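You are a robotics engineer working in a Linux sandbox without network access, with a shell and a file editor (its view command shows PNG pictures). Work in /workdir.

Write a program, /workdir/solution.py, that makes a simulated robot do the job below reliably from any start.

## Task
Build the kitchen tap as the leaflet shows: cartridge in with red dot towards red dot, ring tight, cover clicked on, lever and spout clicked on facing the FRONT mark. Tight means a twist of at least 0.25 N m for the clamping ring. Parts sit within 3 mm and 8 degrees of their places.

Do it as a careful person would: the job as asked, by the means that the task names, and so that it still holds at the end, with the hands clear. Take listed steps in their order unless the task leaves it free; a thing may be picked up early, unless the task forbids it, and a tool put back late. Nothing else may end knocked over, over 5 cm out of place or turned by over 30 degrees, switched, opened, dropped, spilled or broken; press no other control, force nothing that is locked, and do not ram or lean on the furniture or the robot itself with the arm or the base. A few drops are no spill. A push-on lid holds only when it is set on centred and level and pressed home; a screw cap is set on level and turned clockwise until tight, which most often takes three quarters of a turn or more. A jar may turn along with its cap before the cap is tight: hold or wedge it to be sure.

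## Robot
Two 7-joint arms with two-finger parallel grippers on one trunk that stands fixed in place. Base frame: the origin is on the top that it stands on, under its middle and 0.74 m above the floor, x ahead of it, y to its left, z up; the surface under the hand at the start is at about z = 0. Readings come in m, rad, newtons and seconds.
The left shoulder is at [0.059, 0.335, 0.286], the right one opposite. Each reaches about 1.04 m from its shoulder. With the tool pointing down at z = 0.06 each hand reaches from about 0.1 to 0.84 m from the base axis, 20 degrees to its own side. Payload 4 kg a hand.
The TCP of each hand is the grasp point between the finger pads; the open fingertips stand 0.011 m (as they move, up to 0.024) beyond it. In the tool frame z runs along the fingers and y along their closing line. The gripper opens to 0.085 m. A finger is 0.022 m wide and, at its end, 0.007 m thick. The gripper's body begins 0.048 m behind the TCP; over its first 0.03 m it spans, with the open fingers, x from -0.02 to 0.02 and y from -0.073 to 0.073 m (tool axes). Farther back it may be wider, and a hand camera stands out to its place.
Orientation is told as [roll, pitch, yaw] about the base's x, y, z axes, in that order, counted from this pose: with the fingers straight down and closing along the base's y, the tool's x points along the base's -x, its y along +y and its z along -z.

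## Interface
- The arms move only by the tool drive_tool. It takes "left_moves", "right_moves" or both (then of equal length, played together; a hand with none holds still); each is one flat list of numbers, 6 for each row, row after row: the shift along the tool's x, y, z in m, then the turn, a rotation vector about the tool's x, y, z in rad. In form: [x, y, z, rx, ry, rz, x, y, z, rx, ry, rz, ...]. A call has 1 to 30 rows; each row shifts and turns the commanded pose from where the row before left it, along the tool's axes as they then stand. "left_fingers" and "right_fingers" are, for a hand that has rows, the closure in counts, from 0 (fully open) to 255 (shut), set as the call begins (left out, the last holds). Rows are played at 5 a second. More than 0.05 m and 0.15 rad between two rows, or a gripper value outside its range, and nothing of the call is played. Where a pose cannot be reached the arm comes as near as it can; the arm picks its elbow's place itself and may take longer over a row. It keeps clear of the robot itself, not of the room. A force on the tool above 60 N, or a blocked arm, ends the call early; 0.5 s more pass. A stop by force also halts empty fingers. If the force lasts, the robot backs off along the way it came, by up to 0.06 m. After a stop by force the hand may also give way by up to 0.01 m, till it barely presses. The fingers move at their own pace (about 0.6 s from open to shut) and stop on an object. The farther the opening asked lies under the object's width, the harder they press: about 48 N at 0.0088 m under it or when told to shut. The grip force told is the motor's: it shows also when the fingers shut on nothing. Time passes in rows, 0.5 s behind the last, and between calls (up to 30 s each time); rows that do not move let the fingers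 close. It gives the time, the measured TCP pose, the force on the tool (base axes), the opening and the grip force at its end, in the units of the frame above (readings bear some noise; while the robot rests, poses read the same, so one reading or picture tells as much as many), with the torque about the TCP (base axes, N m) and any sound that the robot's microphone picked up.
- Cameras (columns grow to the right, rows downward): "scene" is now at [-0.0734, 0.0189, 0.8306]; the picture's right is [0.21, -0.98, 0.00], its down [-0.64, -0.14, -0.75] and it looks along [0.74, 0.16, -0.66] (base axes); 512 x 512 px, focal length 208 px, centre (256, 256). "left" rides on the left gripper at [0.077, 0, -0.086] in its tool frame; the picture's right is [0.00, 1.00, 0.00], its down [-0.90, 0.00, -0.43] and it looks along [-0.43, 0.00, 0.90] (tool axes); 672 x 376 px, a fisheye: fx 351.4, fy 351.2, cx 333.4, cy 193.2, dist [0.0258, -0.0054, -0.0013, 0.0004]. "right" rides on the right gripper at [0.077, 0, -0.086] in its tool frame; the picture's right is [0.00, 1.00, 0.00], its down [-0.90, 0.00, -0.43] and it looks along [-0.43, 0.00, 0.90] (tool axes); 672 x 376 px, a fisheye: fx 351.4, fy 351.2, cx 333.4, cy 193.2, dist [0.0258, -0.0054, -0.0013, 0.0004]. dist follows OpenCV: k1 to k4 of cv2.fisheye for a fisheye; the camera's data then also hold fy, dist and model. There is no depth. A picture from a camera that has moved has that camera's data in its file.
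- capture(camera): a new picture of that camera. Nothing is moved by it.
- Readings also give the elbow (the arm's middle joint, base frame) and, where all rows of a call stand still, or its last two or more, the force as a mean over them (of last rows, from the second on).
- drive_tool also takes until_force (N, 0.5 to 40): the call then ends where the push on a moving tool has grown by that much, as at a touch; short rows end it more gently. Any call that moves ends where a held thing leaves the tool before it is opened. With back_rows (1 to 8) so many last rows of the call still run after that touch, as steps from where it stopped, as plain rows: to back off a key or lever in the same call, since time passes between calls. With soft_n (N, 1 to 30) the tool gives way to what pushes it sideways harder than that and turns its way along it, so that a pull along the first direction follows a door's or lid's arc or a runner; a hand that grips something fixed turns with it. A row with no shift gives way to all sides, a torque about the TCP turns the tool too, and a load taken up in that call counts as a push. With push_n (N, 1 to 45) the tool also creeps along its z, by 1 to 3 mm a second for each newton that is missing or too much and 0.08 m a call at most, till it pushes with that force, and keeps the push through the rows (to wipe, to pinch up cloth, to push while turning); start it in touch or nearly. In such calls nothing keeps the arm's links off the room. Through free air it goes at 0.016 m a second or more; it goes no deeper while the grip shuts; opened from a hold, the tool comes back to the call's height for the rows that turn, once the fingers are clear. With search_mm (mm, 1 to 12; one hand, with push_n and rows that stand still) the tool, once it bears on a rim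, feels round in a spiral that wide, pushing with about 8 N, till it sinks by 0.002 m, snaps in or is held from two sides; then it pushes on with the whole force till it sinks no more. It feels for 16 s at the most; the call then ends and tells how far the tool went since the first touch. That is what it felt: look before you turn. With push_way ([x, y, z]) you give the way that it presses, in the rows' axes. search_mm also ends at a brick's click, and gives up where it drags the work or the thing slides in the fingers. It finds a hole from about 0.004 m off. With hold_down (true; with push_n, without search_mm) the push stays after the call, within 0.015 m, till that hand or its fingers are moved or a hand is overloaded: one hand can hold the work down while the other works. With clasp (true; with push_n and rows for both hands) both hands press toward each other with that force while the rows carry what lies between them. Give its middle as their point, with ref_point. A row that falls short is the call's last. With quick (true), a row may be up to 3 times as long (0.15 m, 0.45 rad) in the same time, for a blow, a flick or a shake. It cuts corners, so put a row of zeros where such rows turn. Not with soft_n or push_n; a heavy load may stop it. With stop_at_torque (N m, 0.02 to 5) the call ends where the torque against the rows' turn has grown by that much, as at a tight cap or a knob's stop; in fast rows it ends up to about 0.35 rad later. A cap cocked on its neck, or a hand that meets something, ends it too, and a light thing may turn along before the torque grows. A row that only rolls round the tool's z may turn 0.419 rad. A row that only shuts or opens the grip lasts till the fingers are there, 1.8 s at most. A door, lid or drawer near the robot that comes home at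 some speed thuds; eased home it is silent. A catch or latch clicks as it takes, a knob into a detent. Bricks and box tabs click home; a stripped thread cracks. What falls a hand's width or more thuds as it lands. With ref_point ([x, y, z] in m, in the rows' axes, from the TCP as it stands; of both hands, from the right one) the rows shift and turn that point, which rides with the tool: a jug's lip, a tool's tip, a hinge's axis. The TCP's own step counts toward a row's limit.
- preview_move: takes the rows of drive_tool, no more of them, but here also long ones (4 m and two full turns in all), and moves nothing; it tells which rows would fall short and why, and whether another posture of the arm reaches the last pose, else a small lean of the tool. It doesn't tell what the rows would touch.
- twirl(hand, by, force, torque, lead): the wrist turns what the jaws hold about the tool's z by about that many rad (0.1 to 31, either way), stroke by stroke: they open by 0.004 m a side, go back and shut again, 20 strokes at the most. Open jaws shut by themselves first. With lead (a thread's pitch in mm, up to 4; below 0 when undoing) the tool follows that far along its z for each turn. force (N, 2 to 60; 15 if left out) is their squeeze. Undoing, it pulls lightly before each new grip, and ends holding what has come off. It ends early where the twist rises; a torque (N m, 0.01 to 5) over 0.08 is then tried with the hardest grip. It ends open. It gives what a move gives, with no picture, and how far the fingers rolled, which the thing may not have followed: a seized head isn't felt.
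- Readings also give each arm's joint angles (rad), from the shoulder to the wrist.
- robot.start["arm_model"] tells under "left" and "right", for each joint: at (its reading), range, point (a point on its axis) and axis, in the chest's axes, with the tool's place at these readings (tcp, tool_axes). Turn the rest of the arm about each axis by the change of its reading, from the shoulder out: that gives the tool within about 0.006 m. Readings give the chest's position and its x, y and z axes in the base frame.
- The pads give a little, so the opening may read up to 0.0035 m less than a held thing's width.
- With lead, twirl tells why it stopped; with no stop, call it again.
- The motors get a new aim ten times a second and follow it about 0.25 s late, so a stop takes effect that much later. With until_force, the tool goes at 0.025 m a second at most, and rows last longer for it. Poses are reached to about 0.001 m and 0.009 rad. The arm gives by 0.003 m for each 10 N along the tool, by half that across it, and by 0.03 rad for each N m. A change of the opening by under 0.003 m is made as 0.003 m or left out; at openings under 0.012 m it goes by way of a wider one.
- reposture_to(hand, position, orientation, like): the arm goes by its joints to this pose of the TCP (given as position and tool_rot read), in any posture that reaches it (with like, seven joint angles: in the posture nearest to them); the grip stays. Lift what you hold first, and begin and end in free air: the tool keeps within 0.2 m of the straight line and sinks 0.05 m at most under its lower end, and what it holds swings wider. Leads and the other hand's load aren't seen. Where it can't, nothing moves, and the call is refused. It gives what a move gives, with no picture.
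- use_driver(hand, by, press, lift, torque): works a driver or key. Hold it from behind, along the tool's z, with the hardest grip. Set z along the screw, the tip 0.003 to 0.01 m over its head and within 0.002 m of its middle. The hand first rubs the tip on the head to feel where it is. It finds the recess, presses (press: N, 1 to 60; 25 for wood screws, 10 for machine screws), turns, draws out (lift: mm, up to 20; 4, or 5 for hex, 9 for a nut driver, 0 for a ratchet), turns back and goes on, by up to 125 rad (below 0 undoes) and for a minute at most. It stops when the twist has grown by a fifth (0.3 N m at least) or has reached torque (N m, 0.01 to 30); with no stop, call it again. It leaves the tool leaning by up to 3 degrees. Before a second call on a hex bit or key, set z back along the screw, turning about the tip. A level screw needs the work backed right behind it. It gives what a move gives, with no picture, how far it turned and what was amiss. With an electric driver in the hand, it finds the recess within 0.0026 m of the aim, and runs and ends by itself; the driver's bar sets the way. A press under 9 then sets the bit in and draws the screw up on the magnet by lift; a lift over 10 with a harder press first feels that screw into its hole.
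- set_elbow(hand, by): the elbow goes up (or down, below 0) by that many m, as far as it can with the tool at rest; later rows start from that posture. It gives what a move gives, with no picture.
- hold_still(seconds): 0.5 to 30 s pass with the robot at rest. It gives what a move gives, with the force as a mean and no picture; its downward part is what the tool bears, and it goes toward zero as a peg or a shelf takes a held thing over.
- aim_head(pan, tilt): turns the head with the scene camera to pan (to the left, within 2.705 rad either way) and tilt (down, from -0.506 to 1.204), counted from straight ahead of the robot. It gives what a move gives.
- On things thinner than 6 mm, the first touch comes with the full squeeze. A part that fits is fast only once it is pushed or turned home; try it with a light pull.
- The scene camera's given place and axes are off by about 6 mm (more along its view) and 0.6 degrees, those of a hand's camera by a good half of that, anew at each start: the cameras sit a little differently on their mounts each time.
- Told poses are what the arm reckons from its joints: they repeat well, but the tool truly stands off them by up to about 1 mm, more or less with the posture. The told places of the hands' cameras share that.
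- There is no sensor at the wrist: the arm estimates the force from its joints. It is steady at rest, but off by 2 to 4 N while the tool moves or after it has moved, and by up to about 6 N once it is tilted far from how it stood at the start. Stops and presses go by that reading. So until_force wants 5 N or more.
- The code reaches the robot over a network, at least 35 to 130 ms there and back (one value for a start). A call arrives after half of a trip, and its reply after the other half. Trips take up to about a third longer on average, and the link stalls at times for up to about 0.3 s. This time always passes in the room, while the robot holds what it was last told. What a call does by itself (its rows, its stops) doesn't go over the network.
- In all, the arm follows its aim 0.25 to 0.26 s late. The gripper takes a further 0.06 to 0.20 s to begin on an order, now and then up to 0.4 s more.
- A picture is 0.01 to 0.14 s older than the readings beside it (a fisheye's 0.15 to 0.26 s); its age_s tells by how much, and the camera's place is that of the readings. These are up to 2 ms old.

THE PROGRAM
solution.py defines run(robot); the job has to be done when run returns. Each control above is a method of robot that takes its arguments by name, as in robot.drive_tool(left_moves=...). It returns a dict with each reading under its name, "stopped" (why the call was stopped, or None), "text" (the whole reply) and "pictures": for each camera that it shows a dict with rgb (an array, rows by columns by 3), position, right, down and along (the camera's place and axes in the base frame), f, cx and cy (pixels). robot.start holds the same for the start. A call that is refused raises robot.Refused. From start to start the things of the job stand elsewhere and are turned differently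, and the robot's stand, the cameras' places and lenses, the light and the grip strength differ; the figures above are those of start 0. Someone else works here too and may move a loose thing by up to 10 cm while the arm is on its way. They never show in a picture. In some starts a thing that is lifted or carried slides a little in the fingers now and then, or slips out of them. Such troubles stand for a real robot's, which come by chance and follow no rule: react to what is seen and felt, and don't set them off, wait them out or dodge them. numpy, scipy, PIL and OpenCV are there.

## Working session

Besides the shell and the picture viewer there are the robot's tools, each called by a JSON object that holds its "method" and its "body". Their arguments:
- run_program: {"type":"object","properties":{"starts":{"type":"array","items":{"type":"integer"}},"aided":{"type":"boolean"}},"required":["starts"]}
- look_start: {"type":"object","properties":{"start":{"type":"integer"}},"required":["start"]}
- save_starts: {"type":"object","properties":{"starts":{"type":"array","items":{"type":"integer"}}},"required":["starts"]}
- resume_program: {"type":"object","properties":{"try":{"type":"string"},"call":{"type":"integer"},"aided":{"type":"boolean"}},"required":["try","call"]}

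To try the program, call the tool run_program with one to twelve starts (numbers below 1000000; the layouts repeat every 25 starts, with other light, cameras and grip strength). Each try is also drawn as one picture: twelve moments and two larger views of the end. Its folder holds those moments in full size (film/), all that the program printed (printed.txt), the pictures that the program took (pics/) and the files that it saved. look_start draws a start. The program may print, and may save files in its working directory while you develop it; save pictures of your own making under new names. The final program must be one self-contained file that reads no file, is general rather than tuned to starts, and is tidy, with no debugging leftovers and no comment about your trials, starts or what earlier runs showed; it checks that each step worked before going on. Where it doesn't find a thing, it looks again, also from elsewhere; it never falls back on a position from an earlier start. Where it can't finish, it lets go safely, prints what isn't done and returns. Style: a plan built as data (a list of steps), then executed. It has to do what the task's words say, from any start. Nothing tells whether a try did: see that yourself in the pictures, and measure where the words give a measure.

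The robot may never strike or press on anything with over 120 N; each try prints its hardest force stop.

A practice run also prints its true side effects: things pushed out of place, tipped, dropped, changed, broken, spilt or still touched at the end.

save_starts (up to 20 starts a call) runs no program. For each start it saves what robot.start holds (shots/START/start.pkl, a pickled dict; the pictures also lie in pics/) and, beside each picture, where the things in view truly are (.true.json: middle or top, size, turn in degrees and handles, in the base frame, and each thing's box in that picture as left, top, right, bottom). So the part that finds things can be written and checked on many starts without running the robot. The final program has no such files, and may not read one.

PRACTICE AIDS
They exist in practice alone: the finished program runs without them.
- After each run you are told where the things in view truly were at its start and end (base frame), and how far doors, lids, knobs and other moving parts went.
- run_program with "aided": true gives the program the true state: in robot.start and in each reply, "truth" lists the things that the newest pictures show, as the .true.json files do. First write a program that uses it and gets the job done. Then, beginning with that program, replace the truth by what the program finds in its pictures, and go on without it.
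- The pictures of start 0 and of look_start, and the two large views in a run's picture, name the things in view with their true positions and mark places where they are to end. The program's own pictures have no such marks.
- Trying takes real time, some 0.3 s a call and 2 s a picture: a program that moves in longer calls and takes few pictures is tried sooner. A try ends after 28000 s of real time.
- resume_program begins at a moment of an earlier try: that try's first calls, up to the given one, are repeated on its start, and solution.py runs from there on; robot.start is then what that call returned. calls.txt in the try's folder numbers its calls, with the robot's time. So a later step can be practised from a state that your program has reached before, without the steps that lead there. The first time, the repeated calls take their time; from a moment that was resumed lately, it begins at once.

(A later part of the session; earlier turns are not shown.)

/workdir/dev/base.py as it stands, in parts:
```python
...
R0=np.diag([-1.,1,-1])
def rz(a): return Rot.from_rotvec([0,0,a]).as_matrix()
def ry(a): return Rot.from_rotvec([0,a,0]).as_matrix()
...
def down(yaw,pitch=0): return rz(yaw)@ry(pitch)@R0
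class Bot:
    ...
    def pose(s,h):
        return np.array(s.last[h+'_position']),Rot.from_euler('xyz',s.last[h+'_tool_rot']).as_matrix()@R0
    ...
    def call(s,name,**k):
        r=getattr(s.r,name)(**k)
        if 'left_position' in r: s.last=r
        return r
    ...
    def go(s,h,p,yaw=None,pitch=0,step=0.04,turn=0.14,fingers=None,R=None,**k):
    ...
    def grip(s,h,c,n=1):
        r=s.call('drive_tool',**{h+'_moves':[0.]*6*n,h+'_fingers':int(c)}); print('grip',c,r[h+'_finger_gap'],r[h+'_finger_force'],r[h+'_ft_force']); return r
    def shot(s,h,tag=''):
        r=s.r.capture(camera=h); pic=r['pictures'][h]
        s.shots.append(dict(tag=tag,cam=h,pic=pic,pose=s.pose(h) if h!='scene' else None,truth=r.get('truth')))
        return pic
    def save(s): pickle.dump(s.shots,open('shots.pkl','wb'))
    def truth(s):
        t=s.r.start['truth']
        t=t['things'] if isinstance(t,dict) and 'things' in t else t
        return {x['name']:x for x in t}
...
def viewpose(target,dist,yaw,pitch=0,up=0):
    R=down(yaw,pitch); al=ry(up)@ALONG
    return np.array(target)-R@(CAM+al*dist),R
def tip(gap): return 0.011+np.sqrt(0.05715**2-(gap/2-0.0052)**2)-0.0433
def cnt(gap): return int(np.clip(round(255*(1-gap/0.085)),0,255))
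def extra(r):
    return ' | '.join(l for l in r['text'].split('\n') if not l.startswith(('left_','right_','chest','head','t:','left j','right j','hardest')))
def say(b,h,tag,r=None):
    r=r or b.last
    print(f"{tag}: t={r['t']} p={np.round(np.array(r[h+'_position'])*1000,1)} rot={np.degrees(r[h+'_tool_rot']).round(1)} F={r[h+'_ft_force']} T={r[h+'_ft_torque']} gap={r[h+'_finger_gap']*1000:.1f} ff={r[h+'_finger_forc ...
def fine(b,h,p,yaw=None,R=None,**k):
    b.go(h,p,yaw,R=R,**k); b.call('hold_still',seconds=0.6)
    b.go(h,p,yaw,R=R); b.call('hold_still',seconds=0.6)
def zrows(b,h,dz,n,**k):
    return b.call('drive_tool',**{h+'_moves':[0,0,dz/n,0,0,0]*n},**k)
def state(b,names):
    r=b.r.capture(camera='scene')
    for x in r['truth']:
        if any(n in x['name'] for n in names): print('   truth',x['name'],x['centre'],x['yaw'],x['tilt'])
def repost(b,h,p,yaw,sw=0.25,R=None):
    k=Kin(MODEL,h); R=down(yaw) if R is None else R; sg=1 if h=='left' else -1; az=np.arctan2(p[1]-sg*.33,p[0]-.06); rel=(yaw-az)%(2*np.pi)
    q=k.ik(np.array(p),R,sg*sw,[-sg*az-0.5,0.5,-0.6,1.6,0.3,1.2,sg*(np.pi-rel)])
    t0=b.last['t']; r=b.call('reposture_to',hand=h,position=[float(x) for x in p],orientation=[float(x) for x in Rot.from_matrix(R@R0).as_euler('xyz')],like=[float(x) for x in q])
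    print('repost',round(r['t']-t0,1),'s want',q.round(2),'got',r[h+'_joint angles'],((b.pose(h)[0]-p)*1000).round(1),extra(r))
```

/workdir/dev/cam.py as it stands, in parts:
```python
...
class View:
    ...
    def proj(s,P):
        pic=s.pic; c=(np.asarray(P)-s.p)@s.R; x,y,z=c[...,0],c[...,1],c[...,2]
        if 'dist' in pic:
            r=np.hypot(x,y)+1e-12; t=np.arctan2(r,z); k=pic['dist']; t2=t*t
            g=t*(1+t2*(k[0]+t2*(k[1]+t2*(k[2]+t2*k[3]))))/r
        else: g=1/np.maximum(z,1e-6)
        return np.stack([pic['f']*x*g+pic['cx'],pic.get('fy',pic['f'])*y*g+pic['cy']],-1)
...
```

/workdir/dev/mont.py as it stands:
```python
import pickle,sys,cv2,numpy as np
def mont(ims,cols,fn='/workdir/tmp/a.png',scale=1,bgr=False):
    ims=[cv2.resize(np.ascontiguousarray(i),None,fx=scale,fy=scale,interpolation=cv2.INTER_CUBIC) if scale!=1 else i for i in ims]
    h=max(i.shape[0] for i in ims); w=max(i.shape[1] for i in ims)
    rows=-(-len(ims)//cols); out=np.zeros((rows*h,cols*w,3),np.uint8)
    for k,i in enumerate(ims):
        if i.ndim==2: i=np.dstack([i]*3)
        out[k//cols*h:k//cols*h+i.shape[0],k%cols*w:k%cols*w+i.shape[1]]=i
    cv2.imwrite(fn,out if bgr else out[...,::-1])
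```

{"method": "run_program", "body": {"starts": [66], "aided": true}}

```text
start 66: the program ran to its end; ended at 111 s after 98 calls; force stops 0; side effects: mixtap spout is still touched; picture: runs/014_start66/film.png
truly, at the start (base frame, m): tap slab middle [0.507, -0.007, 0.047], turned 94.0 degrees; tap cartridge middle [0.518, -0.304, 0.052], turned 95.0 degrees; clamping ring middle [0.511, -0.221, 0.016], turned 95.0 degrees; tap cover middle [0.415, -0.271, 0.018], turned 95.0 degrees; tap lever middle [0.44, 0.199, 0.029], turned 85.0 degrees; tap spout middle [0.46, 0.288, 0.08], turned 85.0 degrees; valve parts board middle [0.46, -0.267, 0.009], turned 95.0 degrees; tap leaflet middle [0.192, 0.003, 0.133], turned 89.0 degrees; spout parts board middle [0.46, 0.243, 0.018], turned 85.0 degrees
truly, at the end (base frame, m): tap slab middle [0.507, -0.007, 0.047], turned 94.0 degrees; tap cartridge middle [0.518, -0.304, 0.052], turned 95.0 degrees; clamping ring middle [0.511, -0.221, 0.016], turned 95.0 degrees; tap cover middle [0.415, -0.271, 0.018], turned 95.0 degrees; tap lever middle [0.44, 0.199, 0.029], turned 85.0 degrees; tap spout middle [0.553, -0.052, 0.116], turned 94.0 degrees; valve parts board middle [0.46, -0.267, 0.009], turned 95.0 degrees; tap leaflet middle [0.192, 0.003, 0.133], turned 89.0 degrees; spout parts board middle [0.461, 0.243, 0.018], turned 85.0 degrees
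.04, -0.06, -0.1] gap=20.4 ff=47.6 
   truth tap spout [0.46, 0.288, 0.08] 85.0 3
out: t=20.0 p=[432.1 290.4 182.2] rot=[-1.00e-01 -2.70e+00  1.75e+02] F=[0.5, 0.0, -2.1] T=[0.18, 0.03, 0.01] gap=20.4 ff=47.8 
   truth tap spout [0.462, 0.288, 0.121] 85.0 3
   truth tap spout [0.464, 0.288, 0.161] 85.0 3
repost 3.3 s want [ 0.57  0.78 -0.31  0.94  0.21  1.45 -0.88] got [0.548, 0.782, -0.346, 0.946, 0.239, 1.447, -0.897] [-0.3  0.1 -0.7] 
   truth tap spout [0.553, -0.052, 0.146] 94.0 0
want centre [ 0.552246  -0.0519533]
   68.7 [1.8, 0.1, -0.7]  
   67.5 [1.6, 0.3, -0.9]  
   65.7 [1.6, 0.8, -0.6]  
   64.4 [1.2, 0.7, -0.5]  
   62.7 [1.1, 0.1, -0.5]  
   61.5 [0.6, 0.4, -0.5]  
   59.5 [0.1, 0.2, -1.2]  
   58.1 [-0.2, 0.7, -0.7]  
   56.7 [0.0, 0.6, -0.7]  
   55.5 [-0.1, 0.5, -0.7]  
   53.9 [-0.6, 0.7, -0.3]  
   52.6 [-0.8, 0.5, -0.4]  
   50.7 [-0.7, 0.7, 0.0]  
   49.1 [0.3, 1.1, -0.5]  
   47.7 [0.1, 1.2, -0.9]  
   46.6 [-0.1, 1.1, -1.0]  
   44.8 [-0.1, 0.8, -1.1]  
   43.1 [-0.2, 0.2, -0.7]  
   42.3 [0.2, 0.2, 0.0]  
   42.2 [0.7, 0.3, 3.8]  
   42.1 [0.5, 0.4, 5.3]  
   42.0 [0.2, 0.8, 8.2]  
   41.9 [0.2, 1.0, 9.5]  
   truth tap spout [0.553, -0.053, 0.116] 94.0 1
grip 120 0.0448 0.0 [-0.2, 0.6, 0.6]
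   truth tap spout [0.555, -0.051, 0.115] 94.0 2
grip 255 0.0 36.0 [0.0, 0.1, -0.1]
touch: t=85.8 p=[509.4 -55.3 208.4] rot=[ 1.000e-01 -2.000e-01 -1.761e+02] F=[0.7, -0.3, 2.8] T=[0.04, 0.11, 0.05] gap=0.0 ff=35.9 stopped in row 8 (left hand): the force on the tool changed by as much as was asked; the commanded pose now lies on the row's line, as far along as the tool got
push10: t=88.0 p=[509.5 -55.3 207.9] rot=[ 2.000e-01  1.000e-01 -1.761e+02] F=[0.3, 0.9, 9.6] T=[0.02, -0.01, 0.04] gap=0.0 ff=37.8 
   truth tap spout [0.555, -0.052, 0.114] 94.0 3
push20: t=90.4 p=[509.5 -55.  207.6] rot=[   0.3    0.3 -176.1] F=[-2.9, 3.6, 19.6] T=[0.09, 0.01, 0.04] gap=0.0 ff=37.7 
   truth tap spout [0.555, -0.052, 0.114] 94.0 3
push30: t=92.8 p=[509.4 -55.1 207.4] rot=[   0.5    0.6 -176. ] F=[-6.5, 6.8, 31.2] T=[0.19, 0.05, 0.05] gap=0.0 ff=38.0 
   truth tap spout [0.555, -0.052, 0.114] 94.0 3
push40: t=95.2 p=[506.6 -56.1 207.3] rot=[   0.3    0.8 -176.2] F=[-12.3, 9.6, 40.5] T=[0.34, 0.25, 0.09] gap=0.0 ff=37.4 heard: snap
   truth tap spout [0.553, -0.052, 0.115] 94.0 1
grip 120 0.0456 0.0 [0.7, -0.6, -0.3]
grip 255 0.0208 47.9 [-1.2, 2.0, 1.0]
   pull 0.0 -4.3 ;   pull 0.0 -7.0 ;   pull 0.0 -12.5 ;
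   truth tap spout [0.553, -0.052, 0.116] 94.0 0
```

```bash
cd /workdir; head -24 runs/014_start66/printed.txt | cut -c1-200
```

```text
repost 8.4 s want [-0.39  0.34 -0.65  1.74  0.21  1.18 -0.24] got [-0.353, 0.332, -0.599, 1.745, 0.192, 1.182, -0.216] [0.  0.5 0.4] 
grip 120 0.0452 0.1 [0.9, -0.5, 1.0]
grip 255 0.0204 47.6 [0.6, 0.6, 0.0]
grip: t=17.2 p=[430.2 290.3 142.1] rot=[  0.   -2.7 175. ] F=[0.6, 0.6, 0.0] T=[-0.04, -0.06, -0.1] gap=20.4 ff=47.6 
   truth tap spout [0.46, 0.288, 0.08] 85.0 3
out: t=20.0 p=[432.1 290.4 182.2] rot=[-1.00e-01 -2.70e+00  1.75e+02] F=[0.5, 0.0, -2.1] T=[0.18, 0.03, 0.01] gap=20.4 ff=47.8 
   truth tap spout [0.462, 0.288, 0.121] 85.0 3
   truth tap spout [0.464, 0.288, 0.161] 85.0 3
repost 3.3 s want [ 0.57  0.78 -0.31  0.94  0.21  1.45 -0.88] got [0.548, 0.782, -0.346, 0.946, 0.239, 1.447, -0.897] [-0.3  0.1 -0.7] 
   truth tap spout [0.553, -0.052, 0.146] 94.0 0
want centre [ 0.552246  -0.0519533]
   68.7 [1.8, 0.1, -0.7]  
   67.5 [1.6, 0.3, -0.9]  
   65.7 [1.6, 0.8, -0.6]  
   64.4 [1.2, 0.7, -0.5]  
   62.7 [1.1, 0.1, -0.5]  
   61.5 [0.6, 0.4, -0.5]  
   59.5 [0.1, 0.2, -1.2]  
   58.1 [-0.2, 0.7, -0.7]  
   56.7 [0.0, 0.6, -0.7]  
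   55.5 [-0.1, 0.5, -0.7]  
   53.9 [-0.6, 0.7, -0.3]  
   52.6 [-0.8, 0.5, -0.4]  
   50.7 [-0.7, 0.7, 0.0]  
```

```bash
cd /workdir
cat > dev/e8.py <<'E'
def press(b,h,name,Fs=(6,10,14,18,22,26,30,34,38,42,45),**k):
    o=[]
    for F in Fs:
        r=zrows(b,h,0,5,push_n=F,soft_n=3,**k); o.append(f"{r[h+'_ft_force'][2]}N@{r[h+'_position'][2]*1000:.1f}{extra(r)}")
        if 'snap' in r['text']: break
    print(name,*o); state(b,[name])
def run(robot):
    b=Bot(robot); T=b.truth(); b.grip=lambda h,c:b.call('drive_tool',**{h+'_moves':[0.]*6,h+'_fingers':int(c)})
    import builtins
    S=T['tap slab']; a=np.radians(S['yaw']); loc=lambda x,y:np.array(S['centre'][:2])+rz(a)[:2,:2]@[x,y]
    body=loc(.052,.02); sock=loc(-.048,.02); h='right'
    b.go('left',[0.55,0.35,0.35])
    def lost(): 
        if b.last[h+'_finger_gap']<0.004: print('LOST'); state(b,['tap','ring']); return True
    C=T['tap cartridge']; y0=np.radians(C['yaw'])-np.pi; y1=a-np.pi
    repost(b,h,[*C['centre'][:2],0.18],y0); b.grip(h,cnt(0.035)); fine(b,h,[*C['centre'][:2],0.101],y0); b.grip(h,255)
    zrows(b,h,-0.09,8); repost(b,h,[*body,0.2],y1); fine(b,h,[*body,0.187],y1)
    if lost(): return
    state(b,['cartr']); r=zrows(b,h,0,10,push_n=25,search_mm=4); say(b,h,'cart'); state(b,['cartr'])
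    b.grip(h,cnt(0.035)); zrows(b,h,-0.06,3)
    for nm,d,z in (('clamping ring',0.046,0.012),('tap cover',0.052,0.013)):
        C={x['name']:x for x in robot.capture(camera='scene')['truth']}.get(nm) or T[nm]; y=-2
        repost(b,h,[*C['centre'][:2],0.15],y); b.grip(h,cnt(d+0.02)); fine(b,h,[*C['centre'][:2],z+tip(d)],y); b.grip(h,255)
        zrows(b,h,-0.13,8); repost(b,h,[*body,0.17],y); fine(b,h,[*body,0.15],y)
        if lost(): return
        state(b,[nm]); zrows(b,h,0,10,push_n=8,soft_n=3); say(b,h,nm)
        if d<0.05:
            for i in range(3):
                r=b.call('twirl',hand=h,by=25,force=25,torque=0.4,lead=1.5); say(b,h,'twirl'); state(b,['ring'])
                if 'twist' in r['text']: break
        else:
            b.grip(h,cnt(0.07)); zrows(b,h,-0.04,3); b.grip(h,cnt(0.031)); fine(b,h,[*body,0.135]); press(b,h,'tap cover')
        zrows(b,h,-0.06,3)
    repost(b,h,[0.4,-0.3,0.3],-2)
    h='left'; y=a+np.pi/2; C=T['tap lever']; ca=np.radians(C['yaw']); hub=np.array(C['centre'][:2])+rz(ca)[:2,:2]@[0,0.0385]; y0=ca+np.pi/2
    repost(b,h,[*hub,0.22],y0); b.grip(h,cnt(0.05)); fine(b,h,[*hub,0.024+tip(0.026)],y0); b.grip(h,255)
    zrows(b,h,-0.03,6); zrows(b,h,-0.1,5); repost(b,h,[*body,0.18],y); fine(b,h,[*body,0.162],y)
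    if lost(): return
    state(b,['lever']); zrows(b,h,0,10,push_n=8,search_mm=3); say(b,h,'search'); press(b,h,'tap lever')
    b.grip(h,cnt(0.05)); zrows(b,h,-0.1,4)
    C=T['tap spout']; ca=np.radians(C['yaw']); y0=ca+np.pi/2
    f=np.array([np.sin(ca),-np.cos(ca)]); base=np.array(C['centre'][:2])-f*0.0655
    Q=Rot.from_rotvec(np.cross([0,0,1],[*f,0])*np.radians(3)).as_matrix(); Rg=Q@down(y0); gx,gz=0.03,0.135
    g=np.r_[base,0.035]+Q@np.r_[f*gx,gz-0.026]
    repost(b,h,g-Rg[:,2]*0.1,y0,R=Rg); b.grip(h,cnt(0.045)); fine(b,h,g,R=Rg); b.grip(h,255)
    zrows(b,h,-0.04,10); zrows(b,h,-0.04,4); f2=np.array([np.sin(a),-np.cos(a)])
    repost(b,h,[*(sock+f2*gx),0.24],y); fine(b,h,[*(sock+f2*gx),0.066+gz+0.004],y)
    if lost(): return
    state(b,['tap spout']); zrows(b,h,0,10,push_n=5,soft_n=3); say(b,h,'in')
    b.grip(h,cnt(0.045)); zrows(b,h,-0.005,2); fine(b,h,[*(sock+f2*0.004),0.165],y); b.grip(h,255);  state(b,['tap spout']); press(b,h,'tap spout')
    b.grip(h,cnt(0.045)); zrows(b,h,-0.08,4)
E
cat dev/kin.py dev/base.py dev/e8.py | sed 's/Kin(MODEL,h)/Kin(b.r.start,h)/; s/^    print(.repost.*$/    if extra(r): print(extra(r))/' > solution.py
```

```text
(no output)
```

{"method": "run_program", "body": {"starts": [66,91,116], "aided": true}}

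```text
start 66: the program ran to its end; ended at 413 s after 143 calls; force stops 0; side effects: none; picture: runs/015_start66/film.png
truly, at the start (base frame, m): tap slab middle [0.507, -0.007, 0.047], turned 94.0 degrees; tap cartridge middle [0.518, -0.304, 0.052], turned 95.0 degrees; clamping ring middle [0.511, -0.221, 0.016], turned 95.0 degrees; tap cover middle [0.415, -0.271, 0.018], turned 95.0 degrees; tap lever middle [0.44, 0.199, 0.029], turned 85.0 degrees; tap spout middle [0.46, 0.288, 0.08], turned 85.0 degrees; valve parts board middle [0.46, -0.267, 0.009], turned 95.0 degrees; tap leaflet middle [0.192, 0.003, 0.133], turned 89.0 degrees; spout parts board middle [0.46, 0.243, 0.018], turned 85.0 degrees
truly, at the end (base frame, m): tap slab middle [0.507, -0.007, 0.047], turned 94.0 degrees; tap cartridge middle [0.484, 0.044, 0.088], turned 94.0 degrees; clamping ring middle [0.483, 0.044, 0.098], turned -110.0 degrees; tap cover middle [0.483, 0.044, 0.098], turned 86.0 degrees; tap lever middle [0.522, 0.047, 0.12], turned 94.0 degrees; tap spout middle [0.592, -0.069, 0.031], turned -9.0 degrees; valve parts board middle [0.46, -0.267, 0.009], turned 95.0 degrees; tap leaflet middle [0.192, 0.003, 0.133], turned 89.0 degrees; spout parts board middle [0.46, 0.242, 0.018], turned 85.0 degrees
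artridge [0.483, 0.043, 0.137] 94.0 0
cart: t=28.5 p=[483.7  43.8 137.2] rot=[ -0.3  -0.2 -85.9] F=[-0.9, 0.6, 2.3] T=[-0.17, -0.21, 0.04] gap=10.0 ff=47.7 the right tool went since the first touch: [0.0008, 0.0001, -0.0362] | stopped in row 10 (right hand): it sank and bears again, or is held from two sides; the commanded pose is now the measured one
   truth tap cartridge [0.484, 0.043, 0.088] 94.0 0
   truth clamping ring [0.484, 0.044, 0.131] 95.0 0
clamping ring: t=52.7 p=[483.1  43.4 122.8] rot=[ 1.500e+00  1.000e-01 -1.146e+02] F=[0.0, 1.2, -0.6] T=[-0.16, -0.02, 0.05] gap=45.6 ff=47.5 
twirl: t=118.2 p=[482.1  43.6 124.6] rot=[-1.  -0.9 34.9] F=[1.4, 1.1, -0.1] T=[-0.19, -0.06, 0.09] gap=67.7 ff=0.2 fingers rolled: 16.232 | strokes: 6
   truth clamping ring [0.484, 0.044, 0.102] -108.0 10
twirl: t=179.9 p=[482.3  43.4 125.8] rot=[-0.9 -0.5 34.6] F=[0.5, 1.1, 0.2] T=[-0.19, 0.05, 0.08] gap=67.7 ff=0.0 fingers rolled: 12.566 | strokes: 5
   truth clamping ring [0.484, 0.044, 0.102] -108.0 11
twirl: t=241.2 p=[481.1  43.9 125.8] rot=[-0.9  0.  33.9] F=[0.0, 1.3, -0.5] T=[-0.33, -0.12, -0.06] gap=67.7 ff=0.1 fingers rolled: 12.566 | strokes: 5
   truth clamping ring [0.483, 0.044, 0.098] -102.0 0
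   truth tap cover [0.484, 0.043, 0.134] 95.0 0
tap cover: t=273.5 p=[483.7  42.4 128.7] rot=[  -0.5    0.2 -114.8] F=[0.1, 1.2, 0.8] T=[-0.21, -0.06, 0.09] gap=51.6 ff=47.5 
tap cover 5.4N@131.2 9.9N@131.0 14.6N@130.9 18.7N@130.9 21.7N@130.8 26.0N@130.8 29.9N@130.5 34.2N@130.4 36.9N@130.7 41.7N@130.5 44.2N@130.5
   truth tap cover [0.483, 0.044, 0.098] 95.0 0
   truth tap lever [0.521, 0.047, 0.142] 94.0 1
search: t=343.6 p=[481.9  44.7 141.1] rot=[   0.8    1.3 -176. ] F=[0.9, 0.0, 1.1] T=[0.27, 0.09, -0.08] gap=26.0 ff=47.7 the left tool went since the first touch: [-0.002, 0.0008, 0.0002] | stopped in row 10 (left hand): it sank and bears again, or is held from two sides; the commanded pose is now the measured one
tap lever 4.8N@141.0 9.6N@140.8 12.9N@140.7 16.5N@140.6 20.0N@140.6 24.7N@140.4 29.3N@139.2heard: snap
   truth tap lever [0.521, 0.046, 0.121] 94.0 0
   truth tap spout [0.556, -0.021, 0.182] 103.0 52
in: t=382.5 p=[525.8 -70.3 211.3] rot=[  -1.2   -0.8 -176.3] F=[0.2, -3.5, 2.3] T=[-0.08, 0.28, 0.13] gap=20.4 ff=47.4 
   truth tap spout [0.592, -0.069, 0.031] -9.0 93
tap spout 2.0N@155.5 0.5N@141.8 0.7N@119.9 1.5N@93.0 20.3N@89.8 25.3N@89.8 29.0N@89.8 33.6N@89.6 36.4N@89.4 40.4N@89.3 43.6N@89.3
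   truth tap spout [0.592, -0.069, 0.031] -9.0 93

start 91: the program ran to its end; ended at 268 s after 145 calls; force stops 0; side effects: none; picture: runs/015_start91/film.png
truly, at the start (base frame, m): tap slab middle [0.507, -0.007, 0.047], turned 94.0 degrees; tap cartridge middle [0.518, -0.305, 0.052], turned 95.0 degrees; clamping ring middle [0.511, -0.221, 0.016], turned 95.0 degrees; tap cover middle [0.415, -0.271, 0.018], turned 95.0 degrees; tap lever middle [0.44, 0.199, 0.029], turned 85.0 degrees; tap spout middle [0.46, 0.288, 0.08], turned 85.0 degrees; spout parts board middle [0.46, 0.243, 0.018], turned 85.0 degrees; valve parts board middle [0.46, -0.267, 0.009], turned 95.0 degrees; tap leaflet middle [0.192, 0.003, 0.133], turned 89.0 degrees
truly, at the end (base frame, m): tap slab middle [0.501, 0.009, 0.047], turned 92.0 degrees; tap cartridge middle [0.479, 0.061, 0.088], turned 89.0 degrees; clamping ring middle [0.354, 0.015, 0.007], turned 4.0 degrees; tap cover middle [0.41, -0.004, 0.027], turned -153.0 degrees; tap lever middle [0.509, 0.025, 0.042], turned 98.0 degrees; tap spout middle [0.607, -0.099, 0.014], turned -32.0 degrees; valve parts board middle [0.459, -0.269, 0.009], turned 95.0 degrees; tap leaflet middle [0.192, 0.003, 0.133], turned 89.0 degrees; spout parts board middle [0.46, 0.242, 0.018], turned 85.0 degrees
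   truth tap cartridge [0.483, 0.043, 0.137] 94.0 1
cart: t=38.8 p=[485.   40.3 161.8] rot=[ -0.1   1.1 -85.3] F=[-0.9, 4.6, 9.0] T=[0.02, 0.53, 0.05] gap=9.9 ff=40.2 the right tool went since the first touch: [0.002, -0.0033, -0.0117]
   truth tap cartridge [0.484, 0.042, 0.113] 95.0 3
   truth clamping ring [0.476, 0.04, 0.139] 118.0 61
clamping ring: t=61.5 p=[479.8  48.5 149.2] rot=[   1.3    1.3 -114.2] F=[-2.3, -4.7, 6.1] T=[-0.17, -0.02, 0.04] gap=45.2 ff=36.7 
twirl: t=99.0 p=[483.6  49.2 147.2] rot=[   0.6    1.3 -144.1] F=[0.9, -1.8, 0.4] T=[0.2, 0.11, -0.13] gap=23.8 ff=39.9 fingers rolled: 6.807 | strokes: 3 | stopped: the grip shut on nothing
   truth clamping ring [0.354, 0.015, 0.007] 4.0 0
twirl: t=110.5 p=[483.8  49.2 147.4] rot=[   0.3    1.7 -153. ] F=[2.3, 0.0, 0.6] T=[-0.02, 0.5, -0.07] gap=35.6 ff=0.0 fingers rolled: 0.035 | strokes: 2 | stopped: the twist at the wrist rose to the torque asked for
   truth clamping ring [0.354, 0.015, 0.007] 4.0 0
   truth tap cover [0.474, 0.035, 0.142] 98.0 3
tap cover: t=133.8 p=[480.5  47.9 146.6] rot=[  -0.3    0.8 -113.9] F=[1.8, -2.1, 6.6] T=[-0.11, 0.28, 0.03] gap=50.8 ff=34.8 
tap cover 5.6N@130.9 9.0N@130.7 12.9N@130.5 16.3N@129.6 20.2N@126.7 22.2N@121.4 4.2N@122.9stopped in row 2 (right hand): the held thing left the tool; the commanded pose is now the measured one 27.5N@117.5 14.3N@98.9 30.9N@76.4 48.3N@74.7
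   truth tap cover [0.462, -0.009, 0.061] -108.0 132
   truth tap lever [0.522, 0.047, 0.143] 94.0 1
search: t=195.8 p=[485.   42.1 149.6] rot=[  -1.    -0.4 -175.6] F=[0.1, -0.4, 0.2] T=[0.09, -0.02, 0.13] gap=26.1 ff=40.0 the left tool went since the first touch: [0.0011, -0.0013, -0.0061] | stopped in row 10 (left hand): it sank and bears again, or is held from two sides; the commanded pose is now the measured one
tap lever 5.2N@149.5 8.9N@149.4 13.3N@149.4 16.6N@149.3 21.1N@149.3 24.7N@149.3 29.2N@149.2 33.9N@149.2 37.0N@149.1 41.5N@149.1 43.0N@149.2
   truth tap lever [0.523, 0.045, 0.13] 94.0 2
   truth tap spout [0.554, -0.051, 0.145] 94.0 1
in: t=238.8 p=[521.1 -53.9 198.1] rot=[ 1.00e-01  2.00e-01 -1.76e+02] F=[0.8, -0.8, 3.7] T=[-0.02, 0.22, 0.09] gap=20.5 ff=39.5 
   truth tap spout [0.607, -0.099, 0.014] -32.0 94
tap spout -0.2N@151.3 1.7N@133.7 1.5N@116.5 1.9N@94.5 21.1N@89.8 25.5N@89.8 29.4N@89.8 33.1N@89.8 37.6N@89.8 41.7N@89.8 44.9N@89.8
   truth tap spout [0.607, -0.099, 0.014] -32.0 94

start 116: the program ran to its end; ended at 252 s after 142 calls; force stops 0; side effects: none; picture: runs/015_start116/film.png
truly, at the start (base frame, m): tap slab middle [0.507, -0.007, 0.047], turned 94.0 degrees; tap cartridge middle [0.518, -0.304, 0.052], turned 95.0 degrees; clamping ring middle [0.511, -0.221, 0.016], turned 95.0 degrees; tap cover middle [0.415, -0.271, 0.018], turned 95.0 degrees; tap lever middle [0.44, 0.199, 0.029], turned 85.0 degrees; tap spout middle [0.46, 0.288, 0.08], turned 85.0 degrees; valve parts board middle [0.46, -0.267, 0.009], turned 95.0 degrees; spout parts board middle [0.46, 0.243, 0.018], turned 85.0 degrees; tap leaflet middle [0.192, 0.003, 0.133], turned 89.0 degrees
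truly, at the end (base frame, m): tap slab middle [0.507, -0.006, 0.047], turned 94.0 degrees; tap cartridge middle [0.483, 0.044, 0.088], turned 94.0 degrees; clamping ring middle [0.483, 0.044, 0.098], turned -126.0 degrees; tap cover middle [0.483, 0.044, 0.098], turned 87.0 degrees; tap lever middle [0.522, 0.047, 0.12], turned 95.0 degrees; tap spout middle [0.595, -0.054, 0.031], turned 13.0 degrees; valve parts board middle [0.46, -0.267, 0.009], turned 95.0 degrees; tap leaflet middle [0.192, 0.003, 0.133], turned 89.0 degrees; spout parts board middle [0.46, 0.244, 0.018], turned 85.0 degrees
 2.2] T=[0.15, -0.12, 0.08] gap=9.9 ff=37.2 the right tool went since the first touch: [0.0005, 0.0007, -0.036] | stopped in row 10 (right hand): it sank and bears again, or is held from two sides; the commanded pose is now the measured one
   truth tap cartridge [0.483, 0.044, 0.088] 94.0 1
   truth clamping ring [0.485, 0.045, 0.132] 95.0 1
clamping ring: t=54.4 p=[483.9  43.6 127.2] rot=[-1.00e-01 -1.00e+00 -1.15e+02] F=[-0.1, -0.6, 1.2] T=[0.09, -0.2, 0.04] gap=45.6 ff=37.0 
twirl: t=78.3 p=[484.4  45.9 129. ] rot=[ 1.000e-01 -7.000e-01 -1.453e+02] F=[1.5, 0.2, 0.5] T=[0.09, 0.09, 0.21] gap=23.5 ff=36.5 fingers rolled: 3.665 | strokes: 2 | stopped: the grip shut on nothing
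   truth clamping ring [0.483, 0.044, 0.098] -116.0 0
twirl: t=96.1 p=[484.5  44.6 133.7] rot=[  0.8  -0.7 179.4] F=[-0.7, -0.5, -0.6] T=[0.12, -0.17, -0.1] gap=35.4 ff=0.0 fingers rolled: 0.506 | strokes: 2 | stopped: the twist at the wrist rose to the torque asked for
   truth clamping ring [0.483, 0.044, 0.098] -117.0 0
   truth tap cover [0.484, 0.045, 0.134] 95.0 0
tap cover: t=121.3 p=[483.5  44.  130.6] rot=[ 1.000e-01 -3.000e-01 -1.144e+02] F=[0.1, 0.1, 1.5] T=[-0.05, -0.13, 0.12] gap=51.7 ff=36.5 
tap cover 5.5N@130.7 10.2N@130.7 13.8N@130.6 17.1N@130.5 21.3N@130.5 25.2N@130.4 29.5N@130.8 34.6N@130.7 38.6N@130.7 41.3N@130.7 45.6N@130.6
   truth tap cover [0.483, 0.043, 0.098] 95.0 0
   truth tap lever [0.522, 0.047, 0.142] 94.0 2
search: t=183.9 p=[484.4  43.2 140.7] rot=[   0.2    0.2 -177. ] F=[-0.4, -0.9, 1.7] T=[0.09, 0.02, -0.06] gap=25.8 ff=37.0 the left tool went since the first touch: [0.0003, -0.0003, -0.0098] | stopped in row 10 (left hand): it sank and bears again, or is held from two sides; the commanded pose is now the measured one
tap lever 5.0N@140.6 10.3N@140.6 11.9N@140.5 16.5N@140.5 19.6N@140.4 26.5N@140.4 28.9N@140.3 32.6N@139.2heard: snap
   truth tap lever [0.522, 0.046, 0.12] 93.0 1
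   truth tap spout [0.559, -0.022, 0.182] 108.0 57
in: t=223.0 p=[527.5 -73.8 209.4] rot=[   3.     2.3 -175. ] F=[0.3, -4.1, 1.5] T=[0.23, 0.16, 0.02] gap=20.7 ff=36.6 stops so far: 1
   truth tap spout [0.595, -0.054, 0.031] 14.0 93
tap spout 2.2N@157.3stops so far: 1 0.6N@145.6stops so far: 1 2.2N@125.3stops so far: 1 1.3N@102.9stops so far: 1 20.1N@88.9stops so far: 1 25.3N@88.8stops so far: 1 29.6N@88.8stops so far: 1 34.3N@88.8stops so far: 1 36.1N@88.8stops so far: 1 39.7N@88.7stops so far: 1 45.1N@88.6stops so far: 1
   truth tap spout [0.595, -0.054, 0.031] 14.0 93
```

```bash
cd /workdir
cat > dev/e9.py <<'E'
def run(robot):
    b=Bot(robot)
    repost(b,'left',[0.5,0.25,0.38],np.radians(-90+360))
    R=rz(-np.pi/2)@ry(-1.1)@R0
    p,_=viewpose([0.55,-0.2,0.42],0.3,-np.pi/2,-1.1); b.go('left',p,R=R)
    for yaw,c in ((-90,0),(-180,0),(-180,cnt(0.03)),(-270,255)):
        b.go('right',[0.55,-0.2,0.33],np.radians(yaw),fingers=c); b.call('hold_still',seconds=1); b.shot('left'); b.shots[-1]['other']=b.pose('right')
    b.save()
E
cat dev/kin.py dev/base.py dev/e9.py | sed 's/Kin(MODEL,h)/Kin(b.r.start,h)/; s/^    print(.repost.*$/    if extra(r): print(extra(r))/' > solution.py
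```

```text
(no output)
```

{"method": "run_program", "body": {"starts": [16], "aided": true}}

```text
start 16: the program ran to its end; ended at 32 s after 14 calls; force stops 0; side effects: none; picture: runs/016_start16/film.png
truly, at the start (base frame, m): tap slab middle [0.507, -0.007, 0.047], turned 94.0 degrees; tap cartridge middle [0.518, -0.305, 0.052], turned 95.0 degrees; clamping ring middle [0.511, -0.221, 0.016], turned 95.0 degrees; tap cover middle [0.415, -0.271, 0.018], turned 95.0 degrees; tap lever middle [0.44, 0.199, 0.029], turned 85.0 degrees; tap spout middle [0.46, 0.288, 0.08], turned 85.0 degrees; valve parts board middle [0.46, -0.267, 0.009], turned 95.0 degrees; spout parts board middle [0.46, 0.243, 0.018], turned 85.0 degrees; tap leaflet middle [0.192, 0.003, 0.133], turned 89.0 degrees
truly, at the end (base frame, m): tap slab middle [0.507, -0.007, 0.047], turned 94.0 degrees; tap cartridge middle [0.518, -0.305, 0.052], turned 95.0 degrees; clamping ring middle [0.511, -0.221, 0.016], turned 95.0 degrees; tap cover middle [0.415, -0.271, 0.018], turned 95.0 degrees; tap lever middle [0.44, 0.199, 0.029], turned 85.0 degrees; tap spout middle [0.46, 0.288, 0.08], turned 85.0 degrees; valve parts board middle [0.46, -0.267, 0.009], turned 95.0 degrees
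```

```bash
cd /workdir; python3 - <<'E'
import sys,glob; sys.path.insert(0,'dev')
from meas import *
S=pickle.load(open(sorted(glob.glob('runs/*/shots.pkl'))[-1],'rb')); ims=[]
for s,ax in zip(S,(1,0,1,1)):
    v=View(s['pic'],np.load('tmp/fixL16.npy')); p,R=s['other']; ax=int(np.argmax(abs(R[0,:2]))); res=.0007
    gx=np.arange(-.14,.14,res); gz=np.arange(-.25,.04,res); X,Z=np.meshgrid(gx,gz)
    uv=v.proj(p+X[...,None]*R[:,ax]+Z[...,None]*R[:,2]).astype(np.float32); im=cv2.remap(v.rgb,uv[...,0],uv[...,1],cv2.INTER_CUBIC); im=(255*(im/255.)**.6).astype(np.uint8)
    for z in np.arange(-.24,.04,.02): im[int((z+.25)/res),::4]=(255,0,0) if abs(z)<1e-6 else (0,255,0)
    for x in np.arange(-.12,.14,.02): im[::4,int((x+.14)/res)]=(255,0,0) if abs(x)<1e-6 else (0,255,0)
    print(ax); ims.append(im)
mont(ims,4)
E
```

```text
1
0
0
1
```

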